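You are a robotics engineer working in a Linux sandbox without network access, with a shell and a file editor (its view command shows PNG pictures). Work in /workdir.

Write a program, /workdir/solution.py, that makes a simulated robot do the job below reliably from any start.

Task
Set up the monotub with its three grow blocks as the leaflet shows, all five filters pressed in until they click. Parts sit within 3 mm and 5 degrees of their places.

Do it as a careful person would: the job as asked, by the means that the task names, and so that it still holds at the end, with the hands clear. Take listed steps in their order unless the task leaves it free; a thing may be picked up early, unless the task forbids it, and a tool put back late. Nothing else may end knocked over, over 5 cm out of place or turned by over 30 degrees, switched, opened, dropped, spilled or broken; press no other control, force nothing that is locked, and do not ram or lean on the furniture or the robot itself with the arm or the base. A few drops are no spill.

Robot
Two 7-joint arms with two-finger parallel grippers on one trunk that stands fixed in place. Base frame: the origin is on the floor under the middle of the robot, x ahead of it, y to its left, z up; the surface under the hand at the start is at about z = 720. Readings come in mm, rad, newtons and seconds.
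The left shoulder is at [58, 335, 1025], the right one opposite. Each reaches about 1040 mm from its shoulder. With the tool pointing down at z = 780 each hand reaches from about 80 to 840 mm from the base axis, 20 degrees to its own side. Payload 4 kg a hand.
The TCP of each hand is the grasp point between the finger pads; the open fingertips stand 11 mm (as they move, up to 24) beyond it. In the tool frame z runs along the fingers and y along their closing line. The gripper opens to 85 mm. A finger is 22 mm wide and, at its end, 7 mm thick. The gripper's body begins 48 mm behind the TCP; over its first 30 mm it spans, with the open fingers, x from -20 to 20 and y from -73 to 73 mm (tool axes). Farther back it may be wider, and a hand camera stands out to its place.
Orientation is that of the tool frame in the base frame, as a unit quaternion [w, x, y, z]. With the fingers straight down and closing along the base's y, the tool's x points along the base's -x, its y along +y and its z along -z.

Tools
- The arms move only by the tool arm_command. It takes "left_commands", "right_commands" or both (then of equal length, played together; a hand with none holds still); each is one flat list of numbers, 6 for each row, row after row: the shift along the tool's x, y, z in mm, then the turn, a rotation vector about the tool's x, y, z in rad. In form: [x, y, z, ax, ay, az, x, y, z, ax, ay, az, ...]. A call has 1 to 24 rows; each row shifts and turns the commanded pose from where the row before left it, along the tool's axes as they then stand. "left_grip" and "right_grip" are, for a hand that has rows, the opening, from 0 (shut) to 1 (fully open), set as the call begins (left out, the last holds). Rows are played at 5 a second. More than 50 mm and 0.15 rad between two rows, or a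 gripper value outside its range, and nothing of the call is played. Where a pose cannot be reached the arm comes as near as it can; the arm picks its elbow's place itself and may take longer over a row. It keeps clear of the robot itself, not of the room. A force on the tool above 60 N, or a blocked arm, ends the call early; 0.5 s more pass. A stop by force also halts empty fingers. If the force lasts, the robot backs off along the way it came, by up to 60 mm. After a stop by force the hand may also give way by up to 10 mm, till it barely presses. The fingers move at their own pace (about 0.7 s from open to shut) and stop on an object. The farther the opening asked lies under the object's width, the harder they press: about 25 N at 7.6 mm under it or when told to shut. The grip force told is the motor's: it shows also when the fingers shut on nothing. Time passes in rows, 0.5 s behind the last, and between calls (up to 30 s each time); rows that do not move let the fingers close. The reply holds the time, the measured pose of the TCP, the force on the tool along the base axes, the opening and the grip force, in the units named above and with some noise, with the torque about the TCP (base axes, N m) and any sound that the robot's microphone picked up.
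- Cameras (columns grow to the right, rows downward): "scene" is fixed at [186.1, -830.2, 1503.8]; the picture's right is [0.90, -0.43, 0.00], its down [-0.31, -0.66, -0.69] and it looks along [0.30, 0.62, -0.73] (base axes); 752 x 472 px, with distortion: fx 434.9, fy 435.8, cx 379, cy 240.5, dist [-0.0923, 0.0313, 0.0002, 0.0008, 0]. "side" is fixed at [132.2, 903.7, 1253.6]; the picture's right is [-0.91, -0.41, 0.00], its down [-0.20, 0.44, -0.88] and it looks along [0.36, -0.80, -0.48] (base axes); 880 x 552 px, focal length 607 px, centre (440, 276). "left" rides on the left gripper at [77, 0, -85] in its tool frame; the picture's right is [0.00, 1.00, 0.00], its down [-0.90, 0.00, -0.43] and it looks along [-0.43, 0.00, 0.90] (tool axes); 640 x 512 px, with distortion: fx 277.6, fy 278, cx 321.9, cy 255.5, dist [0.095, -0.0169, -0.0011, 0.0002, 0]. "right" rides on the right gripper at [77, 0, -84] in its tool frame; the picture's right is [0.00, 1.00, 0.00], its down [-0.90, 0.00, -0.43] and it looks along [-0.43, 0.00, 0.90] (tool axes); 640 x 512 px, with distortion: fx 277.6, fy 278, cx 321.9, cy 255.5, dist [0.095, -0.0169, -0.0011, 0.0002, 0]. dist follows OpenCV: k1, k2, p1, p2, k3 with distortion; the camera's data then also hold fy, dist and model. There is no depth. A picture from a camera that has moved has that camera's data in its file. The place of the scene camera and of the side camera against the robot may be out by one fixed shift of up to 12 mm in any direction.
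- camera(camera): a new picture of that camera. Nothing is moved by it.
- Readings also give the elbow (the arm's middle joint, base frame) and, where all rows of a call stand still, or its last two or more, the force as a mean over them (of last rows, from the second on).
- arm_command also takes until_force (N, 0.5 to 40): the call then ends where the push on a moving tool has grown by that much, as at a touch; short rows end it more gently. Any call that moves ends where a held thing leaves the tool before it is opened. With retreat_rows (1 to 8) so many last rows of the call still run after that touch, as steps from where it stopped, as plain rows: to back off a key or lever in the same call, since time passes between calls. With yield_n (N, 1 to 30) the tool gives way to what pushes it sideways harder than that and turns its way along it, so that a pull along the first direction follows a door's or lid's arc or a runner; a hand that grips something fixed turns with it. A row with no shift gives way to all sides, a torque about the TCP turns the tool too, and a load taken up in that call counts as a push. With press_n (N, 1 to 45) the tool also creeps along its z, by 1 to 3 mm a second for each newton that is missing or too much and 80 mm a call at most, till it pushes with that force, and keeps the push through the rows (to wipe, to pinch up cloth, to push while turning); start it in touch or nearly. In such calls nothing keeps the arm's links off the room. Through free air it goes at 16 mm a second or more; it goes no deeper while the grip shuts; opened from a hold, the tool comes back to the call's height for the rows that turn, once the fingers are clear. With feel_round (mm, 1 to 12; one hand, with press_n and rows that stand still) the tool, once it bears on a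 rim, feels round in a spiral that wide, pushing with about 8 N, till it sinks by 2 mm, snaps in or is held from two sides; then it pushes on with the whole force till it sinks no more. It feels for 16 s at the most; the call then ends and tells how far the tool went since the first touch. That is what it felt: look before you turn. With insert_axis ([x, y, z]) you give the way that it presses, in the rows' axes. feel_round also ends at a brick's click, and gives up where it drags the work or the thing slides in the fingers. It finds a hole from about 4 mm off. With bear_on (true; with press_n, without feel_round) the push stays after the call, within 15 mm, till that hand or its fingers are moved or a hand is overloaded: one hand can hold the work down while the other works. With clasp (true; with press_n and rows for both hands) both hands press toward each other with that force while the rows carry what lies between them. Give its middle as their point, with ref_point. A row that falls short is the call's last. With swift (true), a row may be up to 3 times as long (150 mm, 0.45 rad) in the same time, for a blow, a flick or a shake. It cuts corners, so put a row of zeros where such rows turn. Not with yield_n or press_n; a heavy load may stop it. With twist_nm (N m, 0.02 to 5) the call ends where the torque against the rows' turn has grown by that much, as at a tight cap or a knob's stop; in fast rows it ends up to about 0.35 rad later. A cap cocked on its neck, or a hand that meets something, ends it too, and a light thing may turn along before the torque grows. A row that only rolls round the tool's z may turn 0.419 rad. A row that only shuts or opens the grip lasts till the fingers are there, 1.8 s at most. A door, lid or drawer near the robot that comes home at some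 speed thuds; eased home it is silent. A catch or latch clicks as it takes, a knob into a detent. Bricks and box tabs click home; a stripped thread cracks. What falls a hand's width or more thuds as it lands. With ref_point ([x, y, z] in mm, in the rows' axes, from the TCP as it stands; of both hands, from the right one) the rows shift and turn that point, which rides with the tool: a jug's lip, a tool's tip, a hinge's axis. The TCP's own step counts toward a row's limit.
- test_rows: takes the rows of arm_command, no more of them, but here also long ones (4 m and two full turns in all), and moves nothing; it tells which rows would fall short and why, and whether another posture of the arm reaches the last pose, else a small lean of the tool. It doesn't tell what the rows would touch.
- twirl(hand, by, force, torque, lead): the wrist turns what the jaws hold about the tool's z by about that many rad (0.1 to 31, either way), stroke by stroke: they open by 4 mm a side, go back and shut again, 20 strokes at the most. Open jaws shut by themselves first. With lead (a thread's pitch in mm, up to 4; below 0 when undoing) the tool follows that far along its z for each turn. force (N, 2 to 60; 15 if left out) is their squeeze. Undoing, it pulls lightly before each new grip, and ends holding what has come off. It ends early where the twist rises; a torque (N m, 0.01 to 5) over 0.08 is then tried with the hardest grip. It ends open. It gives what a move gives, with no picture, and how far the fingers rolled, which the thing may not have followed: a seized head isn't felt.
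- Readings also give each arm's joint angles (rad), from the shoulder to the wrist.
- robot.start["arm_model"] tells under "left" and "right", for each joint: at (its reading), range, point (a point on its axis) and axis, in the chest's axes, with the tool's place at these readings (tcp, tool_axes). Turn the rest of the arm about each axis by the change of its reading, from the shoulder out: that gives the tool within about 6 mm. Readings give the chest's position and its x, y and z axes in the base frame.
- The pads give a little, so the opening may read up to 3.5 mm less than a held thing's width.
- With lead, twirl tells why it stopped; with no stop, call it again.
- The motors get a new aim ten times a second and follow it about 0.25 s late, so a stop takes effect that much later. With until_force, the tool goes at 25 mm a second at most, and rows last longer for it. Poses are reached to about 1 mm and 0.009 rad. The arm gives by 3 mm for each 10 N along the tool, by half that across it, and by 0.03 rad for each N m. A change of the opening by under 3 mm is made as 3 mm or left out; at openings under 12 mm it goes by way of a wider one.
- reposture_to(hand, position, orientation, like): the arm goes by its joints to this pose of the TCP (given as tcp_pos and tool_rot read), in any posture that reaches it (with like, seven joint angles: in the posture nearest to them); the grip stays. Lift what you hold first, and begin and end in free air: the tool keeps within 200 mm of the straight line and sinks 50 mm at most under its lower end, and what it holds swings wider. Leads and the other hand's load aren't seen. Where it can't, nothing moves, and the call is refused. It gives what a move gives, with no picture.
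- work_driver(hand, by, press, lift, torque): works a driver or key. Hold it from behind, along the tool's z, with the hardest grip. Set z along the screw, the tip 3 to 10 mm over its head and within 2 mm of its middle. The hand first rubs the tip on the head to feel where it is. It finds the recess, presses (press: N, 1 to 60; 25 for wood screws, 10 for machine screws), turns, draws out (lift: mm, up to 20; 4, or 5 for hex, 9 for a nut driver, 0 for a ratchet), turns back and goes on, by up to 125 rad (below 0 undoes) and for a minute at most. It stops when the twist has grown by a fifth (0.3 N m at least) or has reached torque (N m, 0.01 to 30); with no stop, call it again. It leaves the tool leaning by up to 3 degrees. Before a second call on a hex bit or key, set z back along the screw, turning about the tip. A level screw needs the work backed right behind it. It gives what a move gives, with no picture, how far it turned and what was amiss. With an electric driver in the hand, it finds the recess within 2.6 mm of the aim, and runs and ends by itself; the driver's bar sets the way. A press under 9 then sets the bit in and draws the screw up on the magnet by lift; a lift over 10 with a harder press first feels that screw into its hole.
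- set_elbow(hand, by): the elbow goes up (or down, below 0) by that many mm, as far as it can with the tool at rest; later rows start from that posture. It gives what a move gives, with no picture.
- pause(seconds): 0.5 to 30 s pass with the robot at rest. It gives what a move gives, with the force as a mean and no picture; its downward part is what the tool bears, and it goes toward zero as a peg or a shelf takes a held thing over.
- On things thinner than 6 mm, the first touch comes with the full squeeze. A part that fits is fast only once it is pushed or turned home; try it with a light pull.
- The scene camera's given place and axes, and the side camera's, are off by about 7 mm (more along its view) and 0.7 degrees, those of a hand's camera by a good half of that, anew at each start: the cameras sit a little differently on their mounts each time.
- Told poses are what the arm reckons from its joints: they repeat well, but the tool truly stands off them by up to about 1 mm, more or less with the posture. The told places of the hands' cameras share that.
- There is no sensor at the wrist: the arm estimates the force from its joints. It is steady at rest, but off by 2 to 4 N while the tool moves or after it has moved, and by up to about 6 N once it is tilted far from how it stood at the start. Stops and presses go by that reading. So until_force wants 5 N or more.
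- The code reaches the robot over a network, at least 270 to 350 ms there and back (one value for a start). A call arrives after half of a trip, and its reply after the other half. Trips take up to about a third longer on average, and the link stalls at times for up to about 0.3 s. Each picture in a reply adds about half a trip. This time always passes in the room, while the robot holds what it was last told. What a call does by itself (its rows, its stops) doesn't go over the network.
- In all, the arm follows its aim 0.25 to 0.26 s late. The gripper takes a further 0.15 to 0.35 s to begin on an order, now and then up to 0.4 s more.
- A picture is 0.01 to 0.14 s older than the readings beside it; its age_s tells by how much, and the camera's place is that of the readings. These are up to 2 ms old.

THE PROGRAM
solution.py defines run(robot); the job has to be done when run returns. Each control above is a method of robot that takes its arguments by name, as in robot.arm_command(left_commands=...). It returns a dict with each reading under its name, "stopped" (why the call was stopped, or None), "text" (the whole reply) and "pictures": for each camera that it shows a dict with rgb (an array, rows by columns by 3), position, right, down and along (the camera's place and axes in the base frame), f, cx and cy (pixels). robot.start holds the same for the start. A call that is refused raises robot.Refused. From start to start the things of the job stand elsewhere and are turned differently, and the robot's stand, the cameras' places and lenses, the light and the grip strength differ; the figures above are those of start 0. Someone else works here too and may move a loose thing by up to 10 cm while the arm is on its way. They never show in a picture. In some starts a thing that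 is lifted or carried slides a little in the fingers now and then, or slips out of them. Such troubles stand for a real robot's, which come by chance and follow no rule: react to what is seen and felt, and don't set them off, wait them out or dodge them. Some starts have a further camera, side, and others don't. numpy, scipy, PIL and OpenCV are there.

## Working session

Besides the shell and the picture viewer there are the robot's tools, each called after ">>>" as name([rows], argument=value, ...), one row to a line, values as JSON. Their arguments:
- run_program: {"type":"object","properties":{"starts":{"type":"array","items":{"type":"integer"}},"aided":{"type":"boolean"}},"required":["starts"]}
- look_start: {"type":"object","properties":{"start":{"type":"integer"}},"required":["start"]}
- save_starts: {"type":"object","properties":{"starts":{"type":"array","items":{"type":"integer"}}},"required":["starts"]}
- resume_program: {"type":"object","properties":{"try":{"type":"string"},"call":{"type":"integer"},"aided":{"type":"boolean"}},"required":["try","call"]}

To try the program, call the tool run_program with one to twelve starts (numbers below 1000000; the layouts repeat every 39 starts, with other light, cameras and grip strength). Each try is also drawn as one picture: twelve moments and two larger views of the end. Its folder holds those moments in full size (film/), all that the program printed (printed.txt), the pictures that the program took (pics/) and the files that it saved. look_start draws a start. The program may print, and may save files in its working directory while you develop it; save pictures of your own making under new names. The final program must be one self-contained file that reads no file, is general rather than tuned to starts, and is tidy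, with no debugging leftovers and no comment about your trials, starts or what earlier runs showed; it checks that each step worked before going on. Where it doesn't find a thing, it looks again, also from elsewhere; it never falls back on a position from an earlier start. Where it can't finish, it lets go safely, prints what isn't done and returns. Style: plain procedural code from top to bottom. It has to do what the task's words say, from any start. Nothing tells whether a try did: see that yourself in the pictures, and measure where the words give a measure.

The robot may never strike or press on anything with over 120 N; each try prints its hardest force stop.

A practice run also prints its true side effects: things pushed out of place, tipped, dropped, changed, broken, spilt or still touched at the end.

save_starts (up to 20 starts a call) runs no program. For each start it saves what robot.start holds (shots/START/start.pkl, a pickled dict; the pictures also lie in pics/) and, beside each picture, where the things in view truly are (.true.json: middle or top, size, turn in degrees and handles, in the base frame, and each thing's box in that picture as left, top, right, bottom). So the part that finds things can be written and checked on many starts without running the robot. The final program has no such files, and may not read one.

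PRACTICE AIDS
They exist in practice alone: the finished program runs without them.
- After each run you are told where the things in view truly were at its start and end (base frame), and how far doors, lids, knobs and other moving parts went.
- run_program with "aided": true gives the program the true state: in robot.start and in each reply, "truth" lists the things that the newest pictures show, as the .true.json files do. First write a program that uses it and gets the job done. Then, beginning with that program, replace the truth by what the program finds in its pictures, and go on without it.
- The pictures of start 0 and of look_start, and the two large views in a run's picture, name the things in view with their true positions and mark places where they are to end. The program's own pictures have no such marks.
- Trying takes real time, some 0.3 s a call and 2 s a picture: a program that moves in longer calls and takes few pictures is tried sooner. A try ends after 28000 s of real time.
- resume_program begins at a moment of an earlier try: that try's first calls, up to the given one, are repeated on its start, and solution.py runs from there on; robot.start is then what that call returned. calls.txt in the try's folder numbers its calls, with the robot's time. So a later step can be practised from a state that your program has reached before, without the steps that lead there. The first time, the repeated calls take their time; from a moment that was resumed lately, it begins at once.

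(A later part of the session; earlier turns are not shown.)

```bash
cd /workdir && cat src/b_shapes.py
```

```text
# ---------------------------------------------------------------- shapes
# An outline is a set of points with their outward normals. An edge is a set of samples, each a
# point, a tangent and the normals of the two faces that meet there; it shows in a picture where
# just one of the two faces the camera. A solid is convex and given by its bounding planes.

TOP, UNDER, OUTER, INNER, NONE = (0, 1), (0, -1), (1, 0), (-1, 0), (0, 0)    # (outward, up)


def spokes(count, phase=0.0):
    angle = (np.arange(count) + phase) * 2 * np.pi / count
    return np.c_[np.cos(angle), np.sin(angle)]


def spread(half, spacing):
    count = max(int(2 * half / spacing), 1)
    return ((np.arange(count) + 0.5) / count * 2 - 1) * half


def circle(count=40):
    return np.zeros((count, 2)), spokes(count)


def sides(normals, distances, halves, spacing):
    pairs = [(normal * distance + normal[::-1] * [-along, along], normal)
             for normal, distance, half in zip(normals, distances, halves) for along in spread(half, spacing)]
    return np.array(pairs).swapaxes(0, 1)


def rectangle(x, y, corner, spacing):
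    return sides(spokes(4), [x, y] * 2, [y - corner, x - corner] * 2, spacing)


def loop(outline, grow, z, face, other=NONE):
    """The edge that runs along an outline, grown outward, at height z."""
    points, normals = outline
    outward = np.c_[normals, np.zeros(len(points))]
    return np.stack([np.c_[points + grow * normals, np.full(len(points), z)], np.cross(UP, outward),
                     outward * face[0] + UP * face[1], outward * other[0] + UP * other[1]], axis=1)


def flanks(radius, low, high, count=40, corner=(0, 0)):
    """The upright edges of a cylinder, a regular prism or a box with round corners."""
    samples = []
    for before, between, after in zip(spokes(count), spokes(count, 0.5), spokes(count, 1)):
        for z in spread((high - low) / 2, 3 + (high - low) / 12) + (high + low) / 2:
            samples.append([[*(np.sign(between) * corner + radius * between), z], UP, [*before, 0], [*after, 0]])
    return np.array(samples, float)


def profile(outline, corners):
    """The outer edges of a body whose section runs through corners (outward, up), bottom first."""
    way = unit(np.diff(np.array(corners, float), axis=0))
    faces = way[:, ::-1] * [1, -1]
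    return [loop(outline, *corners[k], faces[k - 1], faces[k]) for k in range(1, len(way))
            if faces[k - 1] @ way[k] < 0]


def moved_edges(pose, edges):
    edges = edges @ pose[:3, :3].T
    edges[:, 0] += pose[:3, 3]
    return edges


def moved_solids(pose, solids):
    return np.asarray(solids) @ inv(pose)


def prism(corners, low, high):
    """An upright solid on a convex polygon whose corners run anticlockwise."""
    corners = np.array(corners, float)
    normals = unit(np.roll(corners, -1, axis=0) - corners)[:, ::-1] * [1, -1]
    walls = np.c_[normals, np.zeros(len(corners)), -(normals * corners).sum(axis=1)]
    return np.resize(np.r_[walls, [[0, 0, 1, -high], [0, 0, -1, low]]], (14, 4))


def box(x, y, low, high, middle=(0, 0)):
    return prism(np.array([(x, y), (-x, y), (-x, -y), (x, -y)]) + middle, low, high)


def drum(radius, low, high, middle=(0, 0), count=12):
    return prism(spokes(count, 0.5) * radius / np.cos(np.pi / count) + middle, low, high)


def distances(points, solids):
    """How far each point lies outside the nearest of the solids; below 0 inside one."""
    return (solids[..., :3] @ points.T + solids[..., 3:]).max(axis=1).min(axis=0, initial=1e3)


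def screened(points, eye, solids):
    """Which points the solids hide from the eye."""
    at_point = solids[..., :3] @ points.T + solids[..., 3:] + 1.3
    change = (solids[..., :3] @ eye + solids[..., 3] + 1.3)[..., None] - at_point
    share = -at_point / np.where(change == 0, 1e-9, change)
    enters = np.where(change < 0, share, 0).max(axis=1, initial=0)
    leaves = np.where(change >= 0, share, 1).min(axis=1, initial=1)
    return (enters < leaves).any(axis=0)


# ---------------------------------------------------------------- the gripper

def fingertip(opening):
    """How far the fingertips stand beyond the TCP."""
    return 11 + 0.93 * (np.sqrt(57.15 ** 2 - (37.6 - (OPEN - opening) / 2) ** 2) - 43.04)


def gripper_solids(opening):
    """Fingers, links, palm and body in the tool frame; the camera's housing comes last."""
    y, tip, knuckle = opening / 2, fingertip(opening), -84 + 0.28 * (OPEN - opening)
    finger = [(y, tip), (y, tip - 40), (y + 13, tip - 40), (y + 13, tip - 8), (y + 7, tip)]
    links = [(y, tip - 37), (min(y, 6), -80), (69, -95), (69 + y / 10, knuckle), (y + 32, tip - 45), (y + 14, tip - 37)]
    inner = [(y, tip - 40), (min(y, 6), -80), (22, -90), (y + 13, tip - 47)]
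    half = moved_solids(rz(90) @ rx(90), [prism(finger, -11, 11), prism(links, -14, 14), prism(inner, -20, 20)])
    return np.r_[half, moved_solids(rz(180), half),
                 [box(22, 40, -100, -56), drum(44, -WRIST_TO_TCP, -95), box(48, 30, -125, -72, (50, 0))]]


def gripper_skin(opening):
    """Points all over the surface of the gripper, in the tool frame."""
    if round(opening) not in BOT.skins:
        solids = gripper_solids(round(opening))
        points = np.mgrid[-48:104:5, -80:81:5, -175:30:5].reshape(3, -1).T.astype(float)
        points = points[np.abs(distances(points, solids) - 1.5) < 3.5]
        for _ in range(3):
            depths = solids[..., :3] @ points.T + solids[..., 3:]
            nearest = depths.max(axis=1).argmin(axis=0)
            depths = depths[nearest, :, np.arange(len(points))]
            points -= solids[nearest, depths.argmax(axis=1), :3] * depths.max(axis=1)[:, None]
        BOT.skins[round(opening)] = points
    return BOT.skins[round(opening)]


# The bright strips on the sides of the two open finger pads, in the tool frame.
PAD_STRIPS = np.concatenate([moved_edges(at(11, y, -9) @ ry(90), loop(rectangle(17.24, 2.55, 1, 1.5), 0, 0, TOP))
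                             for y in (-46.66, 46.66)])


# ---------------------------------------------------------------- the parts
# Besides its edges and solids a kind of part has patches: the colour, the heights and the plan of
# what a picture shows of it. Its period is the least turn after which it looks the same.

VENTS = [at(0, y, 92) @ rz(yaw) @ at(158, 0, -18.5) for yaw in (0, 180) for y in (-45, 45)]
POCKETS = [at(x, 0, 12) for x in (-82.5, 82.5, 0)]
GAUGE_HOLE, NOZZLE_HOLE, FAN_HOLE = (-88, 42), (-88, -50), (85, 0)


def slab(x, y, middle=(0, 0)):
    return lambda points: (np.abs(points - middle) - (x, y)).max(axis=-1)


def disc(radius, middle=(0, 0)):
    return lambda points: norm(points - middle, axis=-1) - radius


def band(plan, half):
    return lambda points: np.abs(plan(points)) - half


def union(*plans):
    return lambda points: np.min([plan(points) for plan in plans], axis=0)


def kind_of(name, period, edges, solids, patches):
    GROUPS[name] = [len(e) for e in edges]  #D
    edges = np.concatenate(edges)
    return Record(name=name, period=period, edges=edges, solids=np.array(solids), patches=patches,
                  radius=norm(edges[:, 0, :2], axis=1).max(), height=edges[:, 0, 2].max())


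def tub_kind():
    rim = rectangle(145, 100, 12, 8)
    edges = [loop(rim, 0, 129.1, TOP), loop(rim, -2.7, 129, TOP)]
    solids = [box(145, 100, 0, 4)]
    for side in (-1, 1):
        solids += [box(1.5, 100, 0, 130, (143.5 * side, 0)), box(145, 1.5, 0, 130, (0, 98.5 * side))]
    for vent in VENTS:
        axis = vent @ at(-158, 0, 18.5) @ ry(90)
        grommet = [loop(circle(), 18.8, 154, TOP, OUTER), loop(circle(), 18.8, 145.2, UNDER, OUTER),
                   flanks(18.6, 147, 153), loop(circle(), 11.7, 154, TOP, INNER),
                   loop(circle(), 13.1, 142, UNDER, INNER)]
        edges += [moved_edges(axis, edge) for edge in grommet]
        solids.append(moved_solids(axis, drum(19, 145, 154)))
    grommets = union(*[slab(6, 14, (x, y)) for x in (-148, 148) for y in (-45, 45)])
    return kind_of('tub', 180, edges, solids, [('line', [130], band(slab(144, 99), 3.5)), ('dark', [92], grommets),
                                               ('grey', [6, 124], slab(145, 100))])


def grid_kind():
    edges = profile(rectangle(138.1, 93.1, 3, 7), [(-9, 1.1), (0, 1.1), (0, 5), (-1.2, 7.2), (-9, 7.2)])
    for x in (-82.5, 0, 82.5):
        edges += [moved_edges(at(x), loop(rectangle(34.5, 72.1, 6, 12), grow, 19.1, TOP)) for grow in (0, -2.2)]
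    for x in (-41.4, 41.4):
        edges += [moved_edges(at(x), loop(rectangle(3, 25, 2, 5), 0, 38.5, TOP, OUTER))]
    return kind_of('drain grid', 180, edges,
                   [box(137, 92, 0, 8)] + [box(3, 25, 7, 40, (x, 0)) for x in (-41.4, 41.4)],
                   [('dark', [7], slab(137, 92))])


def block_kind():
    arc = [(4 * x, 4 * z) for x, z in spokes(20, 0.5)[:5]]
    corners = [(-9, 0)] + [(x, 4 - z) for x, z in arc[::-1]] + [(x, 55.5 + z) for x, z in arc] + [(-9, 59.5)]
    edges = profile(rectangle(23.5, 61, 1, 6), corners) + [flanks(4, 7, 53, 20, (23.5, 61))]
    return kind_of('grow block', 180, edges, [box(27.5, 65, 0, 59.5)], [('cream', [8, 52], slab(27.5, 65))])


def lid_kind():
    edges = profile(rectangle(151, 106, 6, 9), [(-9, 0), (0, 0), (0, 14.1), (-9, 14.1)])
    for hole, outer, inner, bore in ((GAUGE_HOLE, 25, 20.9, 20.4), (NOZZLE_HOLE, 16, 11.3, 11)):
        collar = [loop(circle(), outer, 18.8, TOP), loop(circle(), inner, 18.8, TOP, INNER),
                  loop(circle(), bore, 9.9, UNDER, INNER)]
        edges += [moved_edges(at(*hole), edge) for edge in collar]
    fence = [loop(rectangle(28.6, 28.6, 3, 6), grow, 21.8, TOP, face) for grow, face in ((0, OUTER), (-2, INNER))]
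    fence += [loop(circle(), 21.8, 14.1, TOP, INNER), loop(circle(), 21.8, 9.9, UNDER, INNER)]
    edges += [moved_edges(at(*FAN_HOLE), edge) for edge in fence]
    edges.append(loop(rectangle(7.1, 40, 3, 7), 0, 38.5, TOP, OUTER))
    solids = [box(151, 106, 0, 10), box(7, 40, 10, 40)]
    solids += [moved_solids(at(*FAN_HOLE) @ rz(yaw), box(1, 28.6, 10, 22, (27.6, 0))) for yaw in (0, 90, 180, 270)]
    return kind_of('lid', 360, edges, solids, [('blue', [14], slab(151, 106))])


def vent_kind():
    head = sides(spokes(8), [18.5] * 8, [6.7] * 8, 3.3)
    edges = profile(head, [(-9, -3.85), (0, -3.85), (0, 14.3), (-9, 14.3)]) + [flanks(20, -3, 13, 8)]
    edges += profile(circle(32), [(0, -15), (9.3, -15), (11.1, -13.2), (11.1, 0)])
    edges += [flanks(11.1, -13, -5), loop(circle(32), 14.5, 14.5, TOP)]
    axis = at(z=18.5) @ ry(90)
    return kind_of('vent filter', 360, [moved_edges(axis, edge) for edge in edges],
                   moved_solids(axis, [drum(18.5, -3.85, 14.3, count=8), drum(10.8, -14.5, 0)]),
                   [('orange', [13, 24], union(slab(9, 18.5, (5.2, 0)), slab(9, 10, (-6, 0))))])


def nozzle_kind():
    edges = profile(circle(32), [(0, 0), (8.8, 0), (10.3, 1.5), (10.3, 13.4), (14.8, 13.4), (14.8, 28.9), (12.8, 30.9),
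                                 (6, 30.9), (6, 44), (0, 44)])
    edges += [flanks(10.3, 3, 12), flanks(14.8, 14, 28), flanks(6, 32, 43), loop(circle(20), 4, 44, TOP)]
    return kind_of('mist nozzle', 0, edges, [drum(10.3, 1, 14), drum(14.8, 13.4, 29), drum(6, 29, 44)],
                   [('green', [15, 27], disc(15))])


def gauge_kind():
    edges = profile(circle(), [(0, 0), (18, 0), (19.5, 1.5), (19.5, 12.3), (25, 12.3), (25, 24), (23, 26), (0, 26)])
    edges += [flanks(19.5, 3, 11), flanks(25, 13, 23), loop(circle(), 19.9, 25.6, TOP)]
    return kind_of('humidity gauge', 0, edges, [drum(19.5, 1, 13), drum(25, 12.3, 25)],
                   [('white', [25], band(disc(22.5), 3)), ('grey', [14, 24], disc(25))])


def fan_kind():
    edges = profile(rectangle(25, 25, 4, 4), [(-9, 0), (0, 0), (0, 24), (-9, 24)])
    edges += [flanks(3, 2, 22, 20, (22, 22)), loop(circle(), 21.8, 24, TOP), loop(circle(24), 8.5, 15.7, TOP, OUTER)]
    walls = [moved_solids(rz(yaw), box(1.5, 25, 12, 24, (23.5, 0))) for yaw in (0, 90, 180, 270)]
    return kind_of('fan', 90, edges, [box(25, 25, 0, 12)] + walls,
                   [('dark', [4, 22], slab(25, 25)), ('white', [16], disc(8.5))])


def cap_kind():
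    edges = profile(circle(), [(0, 0), (19.3, 0), (20.3, 1), (20.3, 5), (24.9, 5), (24.9, 17), (24, 18), (0, 18)])
    edges += [flanks(24.9, 6, 16), loop(circle(), 19.9, 18.8, TOP)]
    return kind_of('fan filter', 0, edges, [drum(20.3, 0, 6), drum(24.9, 5, 17.5)],
                   [('yellow', [17], band(disc(22.5), 3)), ('white', [18], disc(20))])


GROUPS = {}  #D
TUB, GRID, BLOCK, LID, VENT = tub_kind(), grid_kind(), block_kind(), lid_kind(), vent_kind()
NOZZLE, GAUGE, FAN, CAP = nozzle_kind(), gauge_kind(), fan_kind(), cap_kind()
PARTS = [TUB, LID, GRID] + [BLOCK] * 3 + [VENT] * 4 + [NOZZLE, GAUGE, FAN, CAP]
```

```bash
cd /workdir && cat src/c_vision.py
```

```text
# ---------------------------------------------------------------- pictures

MOUNT = np.array([[0, -0.9028, -0.43, 76.85], [1, 0, 0, 0], [0, -0.43, 0.9028, -84.8], [0, 0, 0, 1]])
WOOD = np.array([140.0, 99.0, 80.0])    # the table's colour, which sets the white balance


def arm_solids(hand):
    """The gripper and the forearm of an arm as it stands."""
    tool, elbow = BOT.tool[hand], np.array(BOT.reply[hand + '_elbow'])
    along = unit(wrist_of(tool) - elbow)
    forearm = at(*elbow) @ rz(heading(along)) @ ry(np.degrees(np.arccos(along[2])))
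    return np.r_[moved_solids(tool, gripper_solids(BOT.reply[hand + '_grip_width'])),
                 moved_solids(forearm, [drum(55, -50, FOREARM + 50)])]


def view_of(hand, picture):
    """A hand camera's picture with the pose of the tool and what of the robot may be in the way."""
    axes = np.array([picture['right'], picture['down'], picture['along']]).T
    BOT.tool[hand][:3, :3] = Rotation.from_matrix(axes @ MOUNT[:3, :3].T).as_matrix()
    image = cv2.GaussianBlur(picture['rgb'].astype(np.float32), (0, 0), 0.6)
    some = image[::4, ::4].reshape(-1, 3) + 2
    red, green = np.log(some[:, :2] / some[:, 2:]).T
    wood = (red > 0.3) & (red < 0.85) & (green > 0.15 * red) & (green < 0.55 * red) & (some[:, 0] > 70)
    if wood.mean() > 0.04:
        BOT.gain[hand] = WOOD / np.median(some[wood], axis=0)
    lens = np.array([[picture['f'], 0, picture['cx']], [0, picture['fy'], picture['cy']], [0, 0, 1]])
    own = moved_solids(BOT.tool[hand], gripper_solids(BOT.reply[hand + '_grip_width'] - 1)[:-1])
    return Record(hand=hand, tool=BOT.tool[hand].copy(), lens=lens, dist=np.array(picture['dist'], float),
                  image=image * np.float32(BOT.gain[hand]), robot=np.r_[own, arm_solids(OTHER[hand])], masks={})


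def look(hand):
    return view_of(hand, BOT.robot.camera(camera=hand)['pictures'][hand])


def camera_of(view):
    return view.tool @ BOT.mount[view.hand]


def project(view, points):
    """The pixels of points; far outside the picture for those that are not before the camera."""
    local = carry(inv(camera_of(view)), points)
    x, y = np.moveaxis(np.clip(local[..., :2] / np.maximum(local[..., 2:], 1e-3), -1.3, 1.3), -1, 0)
    k1, k2, p1, p2, k3 = view.dist
    r = x * x + y * y
    gain = 1 + r * (k1 + r * (k2 + r * k3))
    bent = np.stack([x * gain + 2 * p1 * x * y + p2 * (r + 2 * x * x),
                     y * gain + 2 * p2 * x * y + p1 * (r + 2 * y * y)], axis=-1)
    return bent * view.lens.diagonal()[:2] + view.lens[:2, 2]


def sample(image, pixels, method=cv2.INTER_LINEAR):
    return cv2.remap(image, pixels.astype(np.float32), None, method)


def masks_of(view):
    """Where the picture has each of the kit's colours, thin lines, and a view clear of the robot."""
    if not view.masks:
        r, g, b = np.moveaxis(view.image + 2, -1, 0)
        red, green = np.log(r / b), np.log(g / b)
        grey = (np.abs(red - 0.05) < 0.3) & (np.abs(green) < 0.25)
        bright = np.log(g)
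        slope = np.hypot(cv2.Sobel(bright, -1, 1, 0), cv2.Sobel(bright, -1, 0, 1))
        masks = {'blue': red < -0.35, 'green': g > 1.2 * np.maximum(r, b), 'grey': grey,
                 'orange': (red > 0.88) & (green < 0.6 * red) & (r > 60), 
                 'yellow': (green > 0.4) & (green > 0.7 * red) & (r > g),
                 'dark': (g < 85) & (np.abs(red) < 0.28), 'white': grey & (g > 150),
                 'cream': (green > 0.58 * red - 0.05) & (red > -0.08) & (g > 125 - 200 * np.clip(red, 0, 0.3)),
                 'line': np.clip(slope / 0.5, 0, 1)}
        view.masks = {name: mask.astype(np.float32) for name, mask in masks.items()}
        height, width = g.shape
        pixels = np.mgrid[3.5:height:8, 3.5:width:8][::-1].reshape(2, -1).T
        rays = cv2.undistortPoints(pixels[:, None].copy(), view.lens, view.dist)[:, 0]
        camera = camera_of(view)
        hidden = screened(carry(camera, np.c_[rays, np.ones(len(rays))] * 700), camera[:3, 3], view.robot)
        clear = cv2.erode(np.float32(~hidden).reshape(-1, (width + 4) // 8), np.ones((3, 3)))
        view.masks['clear'] = cv2.resize(clear, (width, height))
    return view.masks


# ---------------------------------------------------------------- fitting edges

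def edge_offsets(view, pixels, across, reach):
    """For each pixel how far across its edge the picture's own edge lies, and how strong that is."""
    steps = np.arange(-reach - 1, reach + 1.01, 0.5)
    lines = pixels[:, None] + steps[:, None] * across[:, None]
    along = across[:, None, ::-1] * [1, -1]
    colours = sum(sample(view.image, lines + k * along, cv2.INTER_CUBIC) for k in (-1, 0, 1)) / 3
    slope = norm(colours[:, 2:] - colours[:, :-2], axis=2)
    before, here, after = slope[:, :-2], slope[:, 1:-1], slope[:, 2:]
    peaks = (here > before) * (here >= after) * np.sqrt(here) * np.exp(-(steps[2:-2] / reach) ** 2)
    best = np.arange(len(peaks)), peaks.argmax(axis=1)
    bend = np.minimum(before[best] - 2 * here[best] + after[best], -1e-6)
    found = peaks[best] > 0
    return (steps[2:-2][best[1]] + (before[best] - after[best]) / bend / 4) * found, here[best] * found


def showing(view, edges, solids):
    """Which samples of the edges the view shows."""
    eye = camera_of(view)[:3, 3]
    sight = eye - edges[:, 0]
    pixels = project(view, edges[:, 0])
    shown = ((edges[:, 2] * sight).sum(axis=1) > 0) != ((edges[:, 3] * sight).sum(axis=1) > 0)
    shown &= ((pixels > 5) & (pixels < np.array(view.image.shape[1::-1]) - 6)).all(axis=1)
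    shown[shown] = ~screened(edges[shown, 0], eye, solids)
    return shown


def compare(view, edges, reach):
    """Sets edges against the picture: offsets (pixels), their weights, and how they change per mm."""
    points, tangents = edges[:, 0], edges[:, 1]
    pixels = project(view, points)
    across = unit(project(view, points + 0.1 * tangents) - pixels)[:, ::-1] * [1, -1]
    aside = unit(np.cross(tangents, camera_of(view)[:3, 3] - points))
    slopes = aside * ((project(view, points + 0.1 * aside) - pixels) * across).sum(axis=1, keepdims=True) * 10
    offsets, strengths = edge_offsets(view, pixels, across, reach)
    return offsets, np.clip(strengths / 12, 0, 1) ** 2 / (1 + (offsets / (0.3 * reach)) ** 2), slopes


def levers(points, slopes, pose):
    """How the offsets change with a shift and a turn of the pose along its own axes."""
    turns = np.radians(np.cross(points - pose[:3, 3], slopes))
    return np.c_[slopes @ pose[:3, :3], turns @ pose[:3, :3]]


def nudged(pose, change):
    return pose @ at(*change[:3]) @ turn(change[3:])


def leeway(frame, pose, play):
    """The stiffness that holds a pose whose play is given along and about the axes of a frame."""
    axes = np.kron(np.eye(2), frame[:3, :3].T @ pose[:3, :3])
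    return axes.T @ np.diag(1 / np.square(play)) @ axes


def seen_edges(view, kind, pose, others):
    """The edges of a part at a pose that a view shows, with the solids of other things about."""
    edges = moved_edges(pose, kind.edges)
    own = moved_solids(pose, kind.solids[5:] if kind is TUB else kind.solids)
    return edges[showing(view, edges, np.r_[view.robot, own, others])]


def fit(kind, pose, views, others, stiffness, reaches=(7, 5, 4, 3, 2.5, 2, 2, 1.5)):
    """Moves a pose till the part's edges lie on those of the pictures.

    Returns the pose, the share of its visible edges that the pictures bear out, and their number.
    """
    middle = at(z=kind.height / 2)
    frame, change = pose @ middle, np.zeros(6)
    for turn_no, reach in enumerate(reaches):
        if turn_no % 3 == 0:
            pose = nudged(frame, change) @ inv(middle)
            shown = [(view, moved_edges(inv(pose @ middle), seen_edges(view, kind, pose, others))) for view in views]
        here, normal, pull, borne = nudged(frame, change), stiffness.copy(), -stiffness @ change, [[]]
        for view, edges in shown:
            if len(edges):
                edges = moved_edges(here, edges)
                offsets, weights, slopes = compare(view, edges, reach)
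                lever = levers(edges[:, 0], slopes, here)
                normal += lever.T @ (lever * weights[:, None])
                pull += lever.T @ (weights * offsets)
                borne.append(weights * (1 + (offsets / (0.3 * reach)) ** 2) * (np.abs(offsets) < 0.9))
        change += np.linalg.solve(normal, pull)
    borne = np.concatenate(borne)
    return Record(pose=nudged(frame, change) @ inv(middle), share=borne.sum() / (len(borne) + 4), count=len(borne))


# ---------------------------------------------------------------- searching by colour

def candidates(kind, views, middle, half, level, count):
    """The poses, upright on a level and near a place, where the views best show a part's colours."""
    cell = 4.0 if kind.radius > 100 else 2.0
    size = int(kind.radius / cell) + 6
    xs, ys = (np.arange(-h - size * cell, h + size * cell, cell) + m for m, h in zip(middle, half))
    plan = np.stack(np.meshgrid(xs, ys, indexing='ij'), axis=-1)
    maps = []
    for colour, heights, _ in kind.patches:
        total = seen = 0
        for view in views:
            masks = masks_of(view)
            pixels = [project(view, np.dstack([plan, np.full(plan.shape[:2], level + z)])) for z in heights]
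            clear = np.min([sample(masks['clear'], some) for some in pixels], axis=0)
            total = total + clear * (2 * np.min([sample(masks[colour], some) for some in pixels], axis=0) - 1)
            seen = seen + clear
        maps.append(total / np.maximum(seen + 0.3, 1))
    stencil = np.mgrid[-size:size + 1, -size:size + 1].transpose(1, 2, 0) * cell
    yaws = np.arange(0, max(kind.period, 1), 4 if kind.radius > 100 else 6 if kind.radius > 50 else 15)
    scores = np.zeros((len(yaws), len(xs) - 2 * size, len(ys) - 2 * size), np.float32)
    for score, yaw in zip(scores, yaws):
        for evidence, (_, _, shape) in zip(maps, kind.patches):
            depth = shape(stencil @ rz(yaw)[:2, :2])
            inside, around = depth < -0.5, (depth > 1) & (depth < 4 * cell)
            inside = inside * np.where(depth > -4 * cell, 1, 0.2)
            weights = np.float32(inside / inside.sum() - around / around.sum())
            score += cv2.filter2D(evidence, -1, weights)[size:-size, size:-size] / (2 * len(maps))
    plan, found = plan[size:-size, size:-size], []
    while len(found) < count and scores.max() > 0.08:
        k, i, j = np.unravel_index(scores.argmax(), scores.shape)
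        found.append((at(*plan[i, j], level) @ rz(yaws[k]), scores[k, i, j]))
        scores[:, norm(plan - plan[i, j], axis=-1) < 20 + kind.radius / 5] = 0
    return found


# ---------------------------------------------------------------- calibrating the hand cameras

def find_pads(view):
    """Shifts a camera on its mount till the strips of the open fingers are where it shows them."""
    points = PAD_STRIPS[:, 0]
    inward = np.cross([1, 0, 0], PAD_STRIPS[:, 1]) * 1.3
    shifts = np.mgrid[-15:16:1.5, -15:16:1.5, -15:16:1.5].reshape(3, -1).T
    light = np.log(view.image[..., 1] + 10)
    inside, outside = (sample(light, project(view, carry(view.tool, points + side * inward - shifts[:, None])))
                       for side in (1, -1))
    BOT.mount[view.hand] = at(*shifts[np.clip(inside - outside, -0.2, 0.4).sum(axis=1).argmax()]) @ MOUNT


def calibrate(views, things, reaches):
    """Fits both camera mounts, and the things on the table, to the views and the fingers in them."""
    for reach in reaches:
        size = 12 + 6 * len(things)
        normal, pull = np.diag(np.resize([0.05] * 3 + [3.0] * 3, size)), np.zeros(size)
        for view in views:
            mount = 6 * HANDS.index(view.hand) + np.arange(6)
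            sets = [(moved_edges(view.tool, PAD_STRIPS), None)]
            sets += [(seen_edges(view, thing.kind, thing.pose, solids_of(things, thing)), k)
                     for k, thing in enumerate(things)]
            for edges, k in sets:
                if len(edges):
                    offsets, weights, slopes = compare(view, edges, reach)
                    lever = np.zeros((len(edges), size))
                    lever[:, mount] = -levers(edges[:, 0], slopes, camera_of(view))
                    if k is not None:
                        lever[:, 12 + 6 * k + np.array([0, 1, 5])] = levers(edges[:, 0], slopes, things[k].pose)[:, [0, 1, 5]]
                    normal += lever.T @ (lever * weights[:, None])
                    pull += lever.T @ (weights * offsets)
        changes = np.linalg.solve(normal, pull).reshape(-1, 6)
        for hand, change in zip(HANDS, changes):
            BOT.mount[hand] = nudged(BOT.mount[hand], change)
        for thing, change in zip(things, changes[2:]):
            thing.pose = nudged(thing.pose, change)


def solids_of(things, *but):
    return np.concatenate([np.zeros((0, 14, 4))] + [moved_solids(thing.pose, thing.kind.solids) for thing in things
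                                                    if not any(thing is other for other in but)])
```

```bash
cd /workdir && cat src/d_track.py
```

```text
# ---------------------------------------------------------------- keeping track of the things
# A thing has a kind and a pose. It counts as placed once it belongs to the tub and moves with it.

NOWHERE = at(z=-2000)
RESTING = [10, 10, 0.01, 0.005, 0.005, 10]    # the play of a thing that stands on a level
PERCHED = [5, 5, 2, 2, 2, 5]                  # of one that has just been let go
GRIPPED = [5, 0.5, 5, 1.5, 8, 1.5]            # of one between the fingers, in the tool's axes


def company(thing):
    """The things that move as one with a thing."""
    return [other for other in KIT.things if other.placed] if thing.placed else [thing]


def fit_thing(thing, pose, views, play=RESTING):
    others = np.r_[solids_of(KIT.things, *company(thing)),
                   moved_solids(pose @ inv(thing.pose), solids_of(company(thing), thing))]
    return fit(thing.kind, pose, views, others, leeway(pose, pose, play))


def search(thing, views, middle, half):
    """The best fit of a thing in an area, away from the others of its kind, or None."""
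    level = thing.pose[2, 3] if thing.placed and thing is not KIT.tub else TABLE
    twins = [other.pose[:3, 3] for other in KIT.things if other.kind is thing.kind and other is not thing]
    best = None
    for pose, score in candidates(thing.kind, views, middle, half, level, 3 + len(twins)):
        if score < 0.2 or any(norm(pose[:3, 3] - twin) < 25 for twin in twins):
            continue
        step = {VENT.name: 30, LID.name: 180}.get(thing.kind.name, 360)
        for yaw in range(0, 360, step):
            result = fit_thing(thing, pose @ rz(yaw), views)
            result.merit = result.share + score
            if result.merit > (best.merit if best else 0.8) and result.share > 0.35:
                best = result
    note('search', thing.kind.name, best and (show(best.pose), round(best.share, 2), round(best.merit, 2), best.count))  #D
    return best


def settle(thing, pose):
    """Gives a thing a new pose; of the poses that look the same, the one nearest to the old."""
    if thing.kind.period:
        pose = min((pose @ like for like in likenesses(thing.kind)), key=lambda new: apart(new, thing.pose)[1])
    change = pose @ inv(thing.pose)
    for other in company(thing):
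        other.pose = change @ other.pose


def locate(thing, views):
    """Finds a thing again at or near its place. Tells whether it did."""
    result = fit_thing(thing, thing.pose, views)
    note('locate', thing.kind.name, show(inv(thing.pose) @ result.pose), round(result.share, 2), result.count)  #D
    if result.share < 0.55:
        other = search(thing, views, thing.pose[:2, 3], (130, 130))
        if other and other.share > result.share:
            result = other
    if result.share > 0.4:
        settle(thing, result.pose)
    return result.share > 0.4


def find_in_hand(thing, view):
    """Finds how a held thing sits in the fingers. Tells whether it is there."""
    def attempt(slide):
        pose = view.tool @ slide @ inv(thing.grip)
        return fit(thing.kind, pose, [view], solids_of([]), leeway(view.tool, pose, GRIPPED))
    result = attempt(at())
    if result.share < 0.6:
        slides = [at(x, 0, z) @ ry(angle) for x in (-5, 0, 5) for z in (0, 6) for angle in (-20, -10, 0, 10, 20)]
        result = max([result] + [attempt(slide) for slide in slides], key=lambda some: some.share)
    note('in hand', thing.kind.name, show(inv(view.tool) @ result.pose @ thing.grip), round(result.share, 2), result.count)  #D
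    if result.share > 0.3:
        thing.pose, thing.grip = result.pose, inv(result.pose) @ view.tool
    return result.share > 0.3
```

```bash
cd /workdir && cat src/e_plan.py
```

```text
# ---------------------------------------------------------------- planning
# Each way of doing a thing has a cost, which is infinite where it cannot be done.

def grips_of(width, tips, spot, yaws, pitches, rolls=(0,)):
    """The tool poses on a part that put the fingertips at a height, with the same poses askew.

    A thin fin may be taken askew, to reach farther: it comes straight as the fingers shut.
    """
    ways = []
    for yaw, pitch in [(yaw, pitch) for yaw in yaws for pitch in pitches]:
        tip = at(*spot, tips + 11 * abs(np.sin(np.radians(pitch))))
        back = at(z=-fingertip(width))
        takes = [((roll / 5) ** 2, raised(tip, abs(roll) / 7) @ pointing(yaw, pitch, roll) @ back) for roll in rolls]
        ways.append(Record(cost=(pitch / 15) ** 2, tool=tip @ pointing(yaw, pitch) @ back, takes=takes))
    return ways


# For each kind: its width between the pads, the openings to take it and to let it go, and its grips.
HANDLING = {kind.name: Record(width=width, wide=wide, loose=loose, grips=grips_of(width, *grips))
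            for kind, width, wide, loose, *grips in [
                (GRID, 6, 30, 22, 21.5, (41.4, 0), (90, -90), range(9, 28, 3), range(-24, 25, 4)),
                (BLOCK, 55, 70, 61, 36, (0, 0), (90,), range(-10, 31, 5), range(-12, 13, 4)),
                (LID, 14, 40, 34, 18.5, (0, 0), (90, -90), range(-15, 41, 5)),
                (VENT, 37, 52, 50, 10, (13, 0), (180, 0), range(-15, 16, 5)),
                (NOZZLE, 30, 50, 46, 17, (0, 0), (0,), range(-15, 31, 5)),
                (GAUGE, 50, 68, 66, 12.5, (0, 0), (0,), range(-10, 21, 5)),
                (FAN, 50, 68, 66, 11, (0, 0), (0,), range(-10, 21, 5)),
                (CAP, 49, 68, 66, 7, (0, 0), (0,), range(-10, 21, 5))]}


def likenesses(kind):
    """The turns that leave a part as it is."""
    return [rz(yaw) for yaw in range(0, 360, kind.period or 15)]


def strain(hand, *poses):
    """How awkward the worst of these tool poses is for an arm."""
    worst = 0
    for pose in poses:
        line = wrist_of(pose) - SHOULDER[hand]
        twist = abs((heading(pose[:3, 0]) - heading(line) + 180) % 360 - 180)
        if not NEAREST < norm(line) < FARTHEST or twist > 150:
            return np.inf
        worst = max(worst, (max(norm(line) - 680, 320 - norm(line), 0) / 25) ** 2 + (max(twist - 90, 0) / 30) ** 2
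                    + max(-SIDE[hand] * pose[1, 3], 0) / 100)
    return worst


def tightness(tool, opening, solids, room=8):
    """The cost of the gripper coming nearer to the solids than it should."""
    solids = solids[(solids @ (tool @ [20, 0, -70, 1])).max(axis=1) < 140]
    gap = distances(carry(tool, gripper_skin(opening)), solids).min() if len(solids) else room
    return np.inf if gap < 1 else (max(room - gap, 0) / 2) ** 2


def arm_points(hand, pose):
    """Points along the forearm and the gripper, with the elbow up."""
    line = wrist_of(pose) - SHOULDER[hand]
    along = min((UPPER_ARM ** 2 - FOREARM ** 2 + line @ line) / (2 * norm(line)), UPPER_ARM)
    upward = unit(UP - unit(line) * unit(line)[2])
    elbow = SHOULDER[hand] + along * unit(line) + np.sqrt(UPPER_ARM ** 2 - along ** 2) * upward
    return np.r_[np.linspace(elbow, wrist_of(pose), 8), np.linspace(wrist_of(pose), pose[:3, 3], 8),
                 carry(pose, [(65, 0, -100)])]


def crowding(hand, pose, other):
    """The cost of an arm coming near the other one, whose tool is at the pose other."""
    gap = norm(arm_points(hand, pose)[:, None] - arm_points(OTHER[hand], other), axis=2).min()
    return np.inf if gap < 125 else (max(220 - gap, 0) / 30) ** 2


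def cheapest(ways, further):
    """Of ways that have a cost the one that costs least with its further cost added, or None."""
    best = None
    for way in sorted(ways, key=lambda way: way.cost):
        if way.cost >= (best.cost if best else np.inf):
            break
        way.cost += further(way)
        if way.cost < (best.cost if best else np.inf):
            best = way
    return best


def plan_take(hand, thing, pose, grip):
    """The best way to take a thing at a pose with a grip."""
    solids = solids_of(KIT.things, thing)
    ways = [Record(cost=cost + strain(hand, pose @ like @ tool, raised(pose @ like @ tool, 30)), like=like, tool=tool)
            for like in likenesses(thing.kind) for cost, tool in grip.takes]
    return cheapest(ways, lambda way: tightness(pose @ way.like @ way.tool, HANDLING[thing.kind.name].wide, solids))


def plan_brace(hand, vent, pusher):
    """The best way for a hand to pinch a wall of the tub while the other pushes at a vent."""
    end = rz(heading(vent[:3, 0]))
    line = (inv(end) @ vent)[1, 3]
    spots = [(-143.5, y, 90, 0) for y in (-45, 0, 45)]
    spots += [(x, y, 0, 4) for x in (-100, -50, 0) for y in (-98.5, 98.5)]
    ways = []
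    for x, y, yaw, cost in spots:
        for grip in grips_of(3, 106, (x, y), (yaw, yaw + 180), range(-20, 41, 10)):
            tool = KIT.tub.pose @ end @ grip.tool
            ways.append(Record(cost=cost + grip.cost + ((y - line) / 45) ** 2 + strain(hand, tool, raised(tool, 40)),
                               tool=end @ grip.tool))
    solids = solids_of(KIT.things, KIT.tub)
    return cheapest(ways, lambda way: crowding(hand, KIT.tub.pose @ way.tool, pusher)
                    + tightness(KIT.tub.pose @ way.tool, 25, solids))


def parting(pose, tool):
    """Where a tool that has set a block down leaning goes once it is open: so far outward that its
    inner fingertip has pushed the block, which slips inward as it comes upright, back to its pose."""
    local, opening = inv(pose) @ tool, HANDLING[BLOCK.name].loose
    side = np.sign(local[0, 2])
    tips = carry(local, [(x, y * opening / 2, fingertip(opening)) for x in (-11, 11) for y in (-1, 1)])
    return pose @ at(side * (-27.5 - np.sort(side * tips[:, 0])[1])) @ local


def plan_put(hand, thing, seats, grip):
    """The best way to bring a thing, with the tool at grip on it, to one of some seats."""
    solids = solids_of(KIT.things, thing)
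    ways = []
    for seat in seats:
        for like in likenesses(thing.kind):
            local = seat.local @ seat.lean @ like
            tool = seat.base.pose @ local @ grip
            ways.append(Record(cost=seat.cost + strain(hand, tool, raised(tool, seat.entry)), seat=seat, local=local))

    def further(way):
        tool = way.seat.base.pose @ way.local @ grip
        if way.seat.leans:
            tool = parting(way.seat.base.pose @ way.seat.local, tool)
        cost = tightness(tool, HANDLING[thing.kind.name].loose, solids, 6)
        if thing.kind is VENT and way.seat.base is KIT.tub:
            way.brace = plan_brace(OTHER[hand], way.seat.local, tool)
            cost += way.brace.cost if way.brace else np.inf
        return cost
    return cheapest(ways, further)


def plan_move(thing, pose, seats, hands=HANDS):
    """The best way to bring a thing from a pose to one of some seats with one grip."""
    def further(way):
        way.take = plan_take(way.hand, thing, pose, way.grip)
        way.put = way.take and plan_put(way.hand, thing, seats, way.grip.tool)
        return way.take.cost + way.put.cost if way.put else np.inf
    return cheapest([Record(cost=grip.cost, hand=hand, grip=grip, thing=thing) for hand in hands
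                     for grip in HANDLING[thing.kind.name].grips], further)


def seat_of(base, local, entry, cost=0.0, lean=np.eye(4), leans=False):
    """A place on a base, which a part comes down to from the height entry, leaning if need be."""
    return Record(base=base, local=local, entry=entry, cost=cost, lean=lean, leans=leans)


def block_seats(grid, pocket):
    """A block's seat. Next to the tub's wall the block leans inward, to leave room for the hand."""
    local = inv(grid.pose) @ halfway(KIT.tub.pose @ pocket, grid.pose @ raised(pocket, -4))
    side = np.sign(pocket[0, 3])
    if not side:
        return [seat_of(grid, local, 125)]
    return [seat_of(grid, local, 125, lean / 3, at(1.3 * side) @ about((-24 * side, 0, 4), ry(-lean * side)), True)
            for lean in range(6, 14)]


def vent_seats(vent):
    """A filter's seat, also with the filter rolled about its stem, which lets the arm lean sideways."""
    return [seat_of(KIT.tub, vent, 40, cost, about((0, 0, 18.5), rx(side * roll)))
            for roll, cost in ((0, 0), (45, 15), (20, 40)) for side in ((1, -1) if roll else (1,))]


def free_seats(thing):
    """Seats for a thing on the bare table among the other things, those handy for both arms first."""
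    solids, seats = solids_of(KIT.things, thing), []
    reach = thing.kind.edges[:, 0] * (1, 1, 0)
    body = np.concatenate([reach[::3] * share + 2 * UP for share in (1, 0.7, 0.4)])
    for x, y, yaw in np.mgrid[340:781:40, -600:601:40, 0:max(thing.kind.period, 1):30].reshape(3, -1).T:
        far = np.hypot(x - 58, abs(y) + 335)
        seats.append(seat_of(KIT.table, at(x, y) @ rz(yaw), 15, far / 50))
    for seat in sorted(seats, key=lambda seat: seat.cost):
        points = carry(KIT.table.pose @ seat.local, body)
        if distances(points, KIT.area).max() < 0 and distances(points, solids).min() > 20:
            yield seat


def plan_relay(thing, seats):
    """A way to a free seat from which the thing can be brought on, or None."""
    ways = []
    for seat in islice(free_seats(thing), 150):
        way = plan_move(thing, thing.pose, [seat])
        onward = way and plan_move(thing, KIT.table.pose @ seat.local, seats)
        if onward:
            way.cost += onward.cost
            ways.append(way)
        if len(ways) == 5:
            break
    return min(ways, key=lambda way: way.cost, default=None)
```

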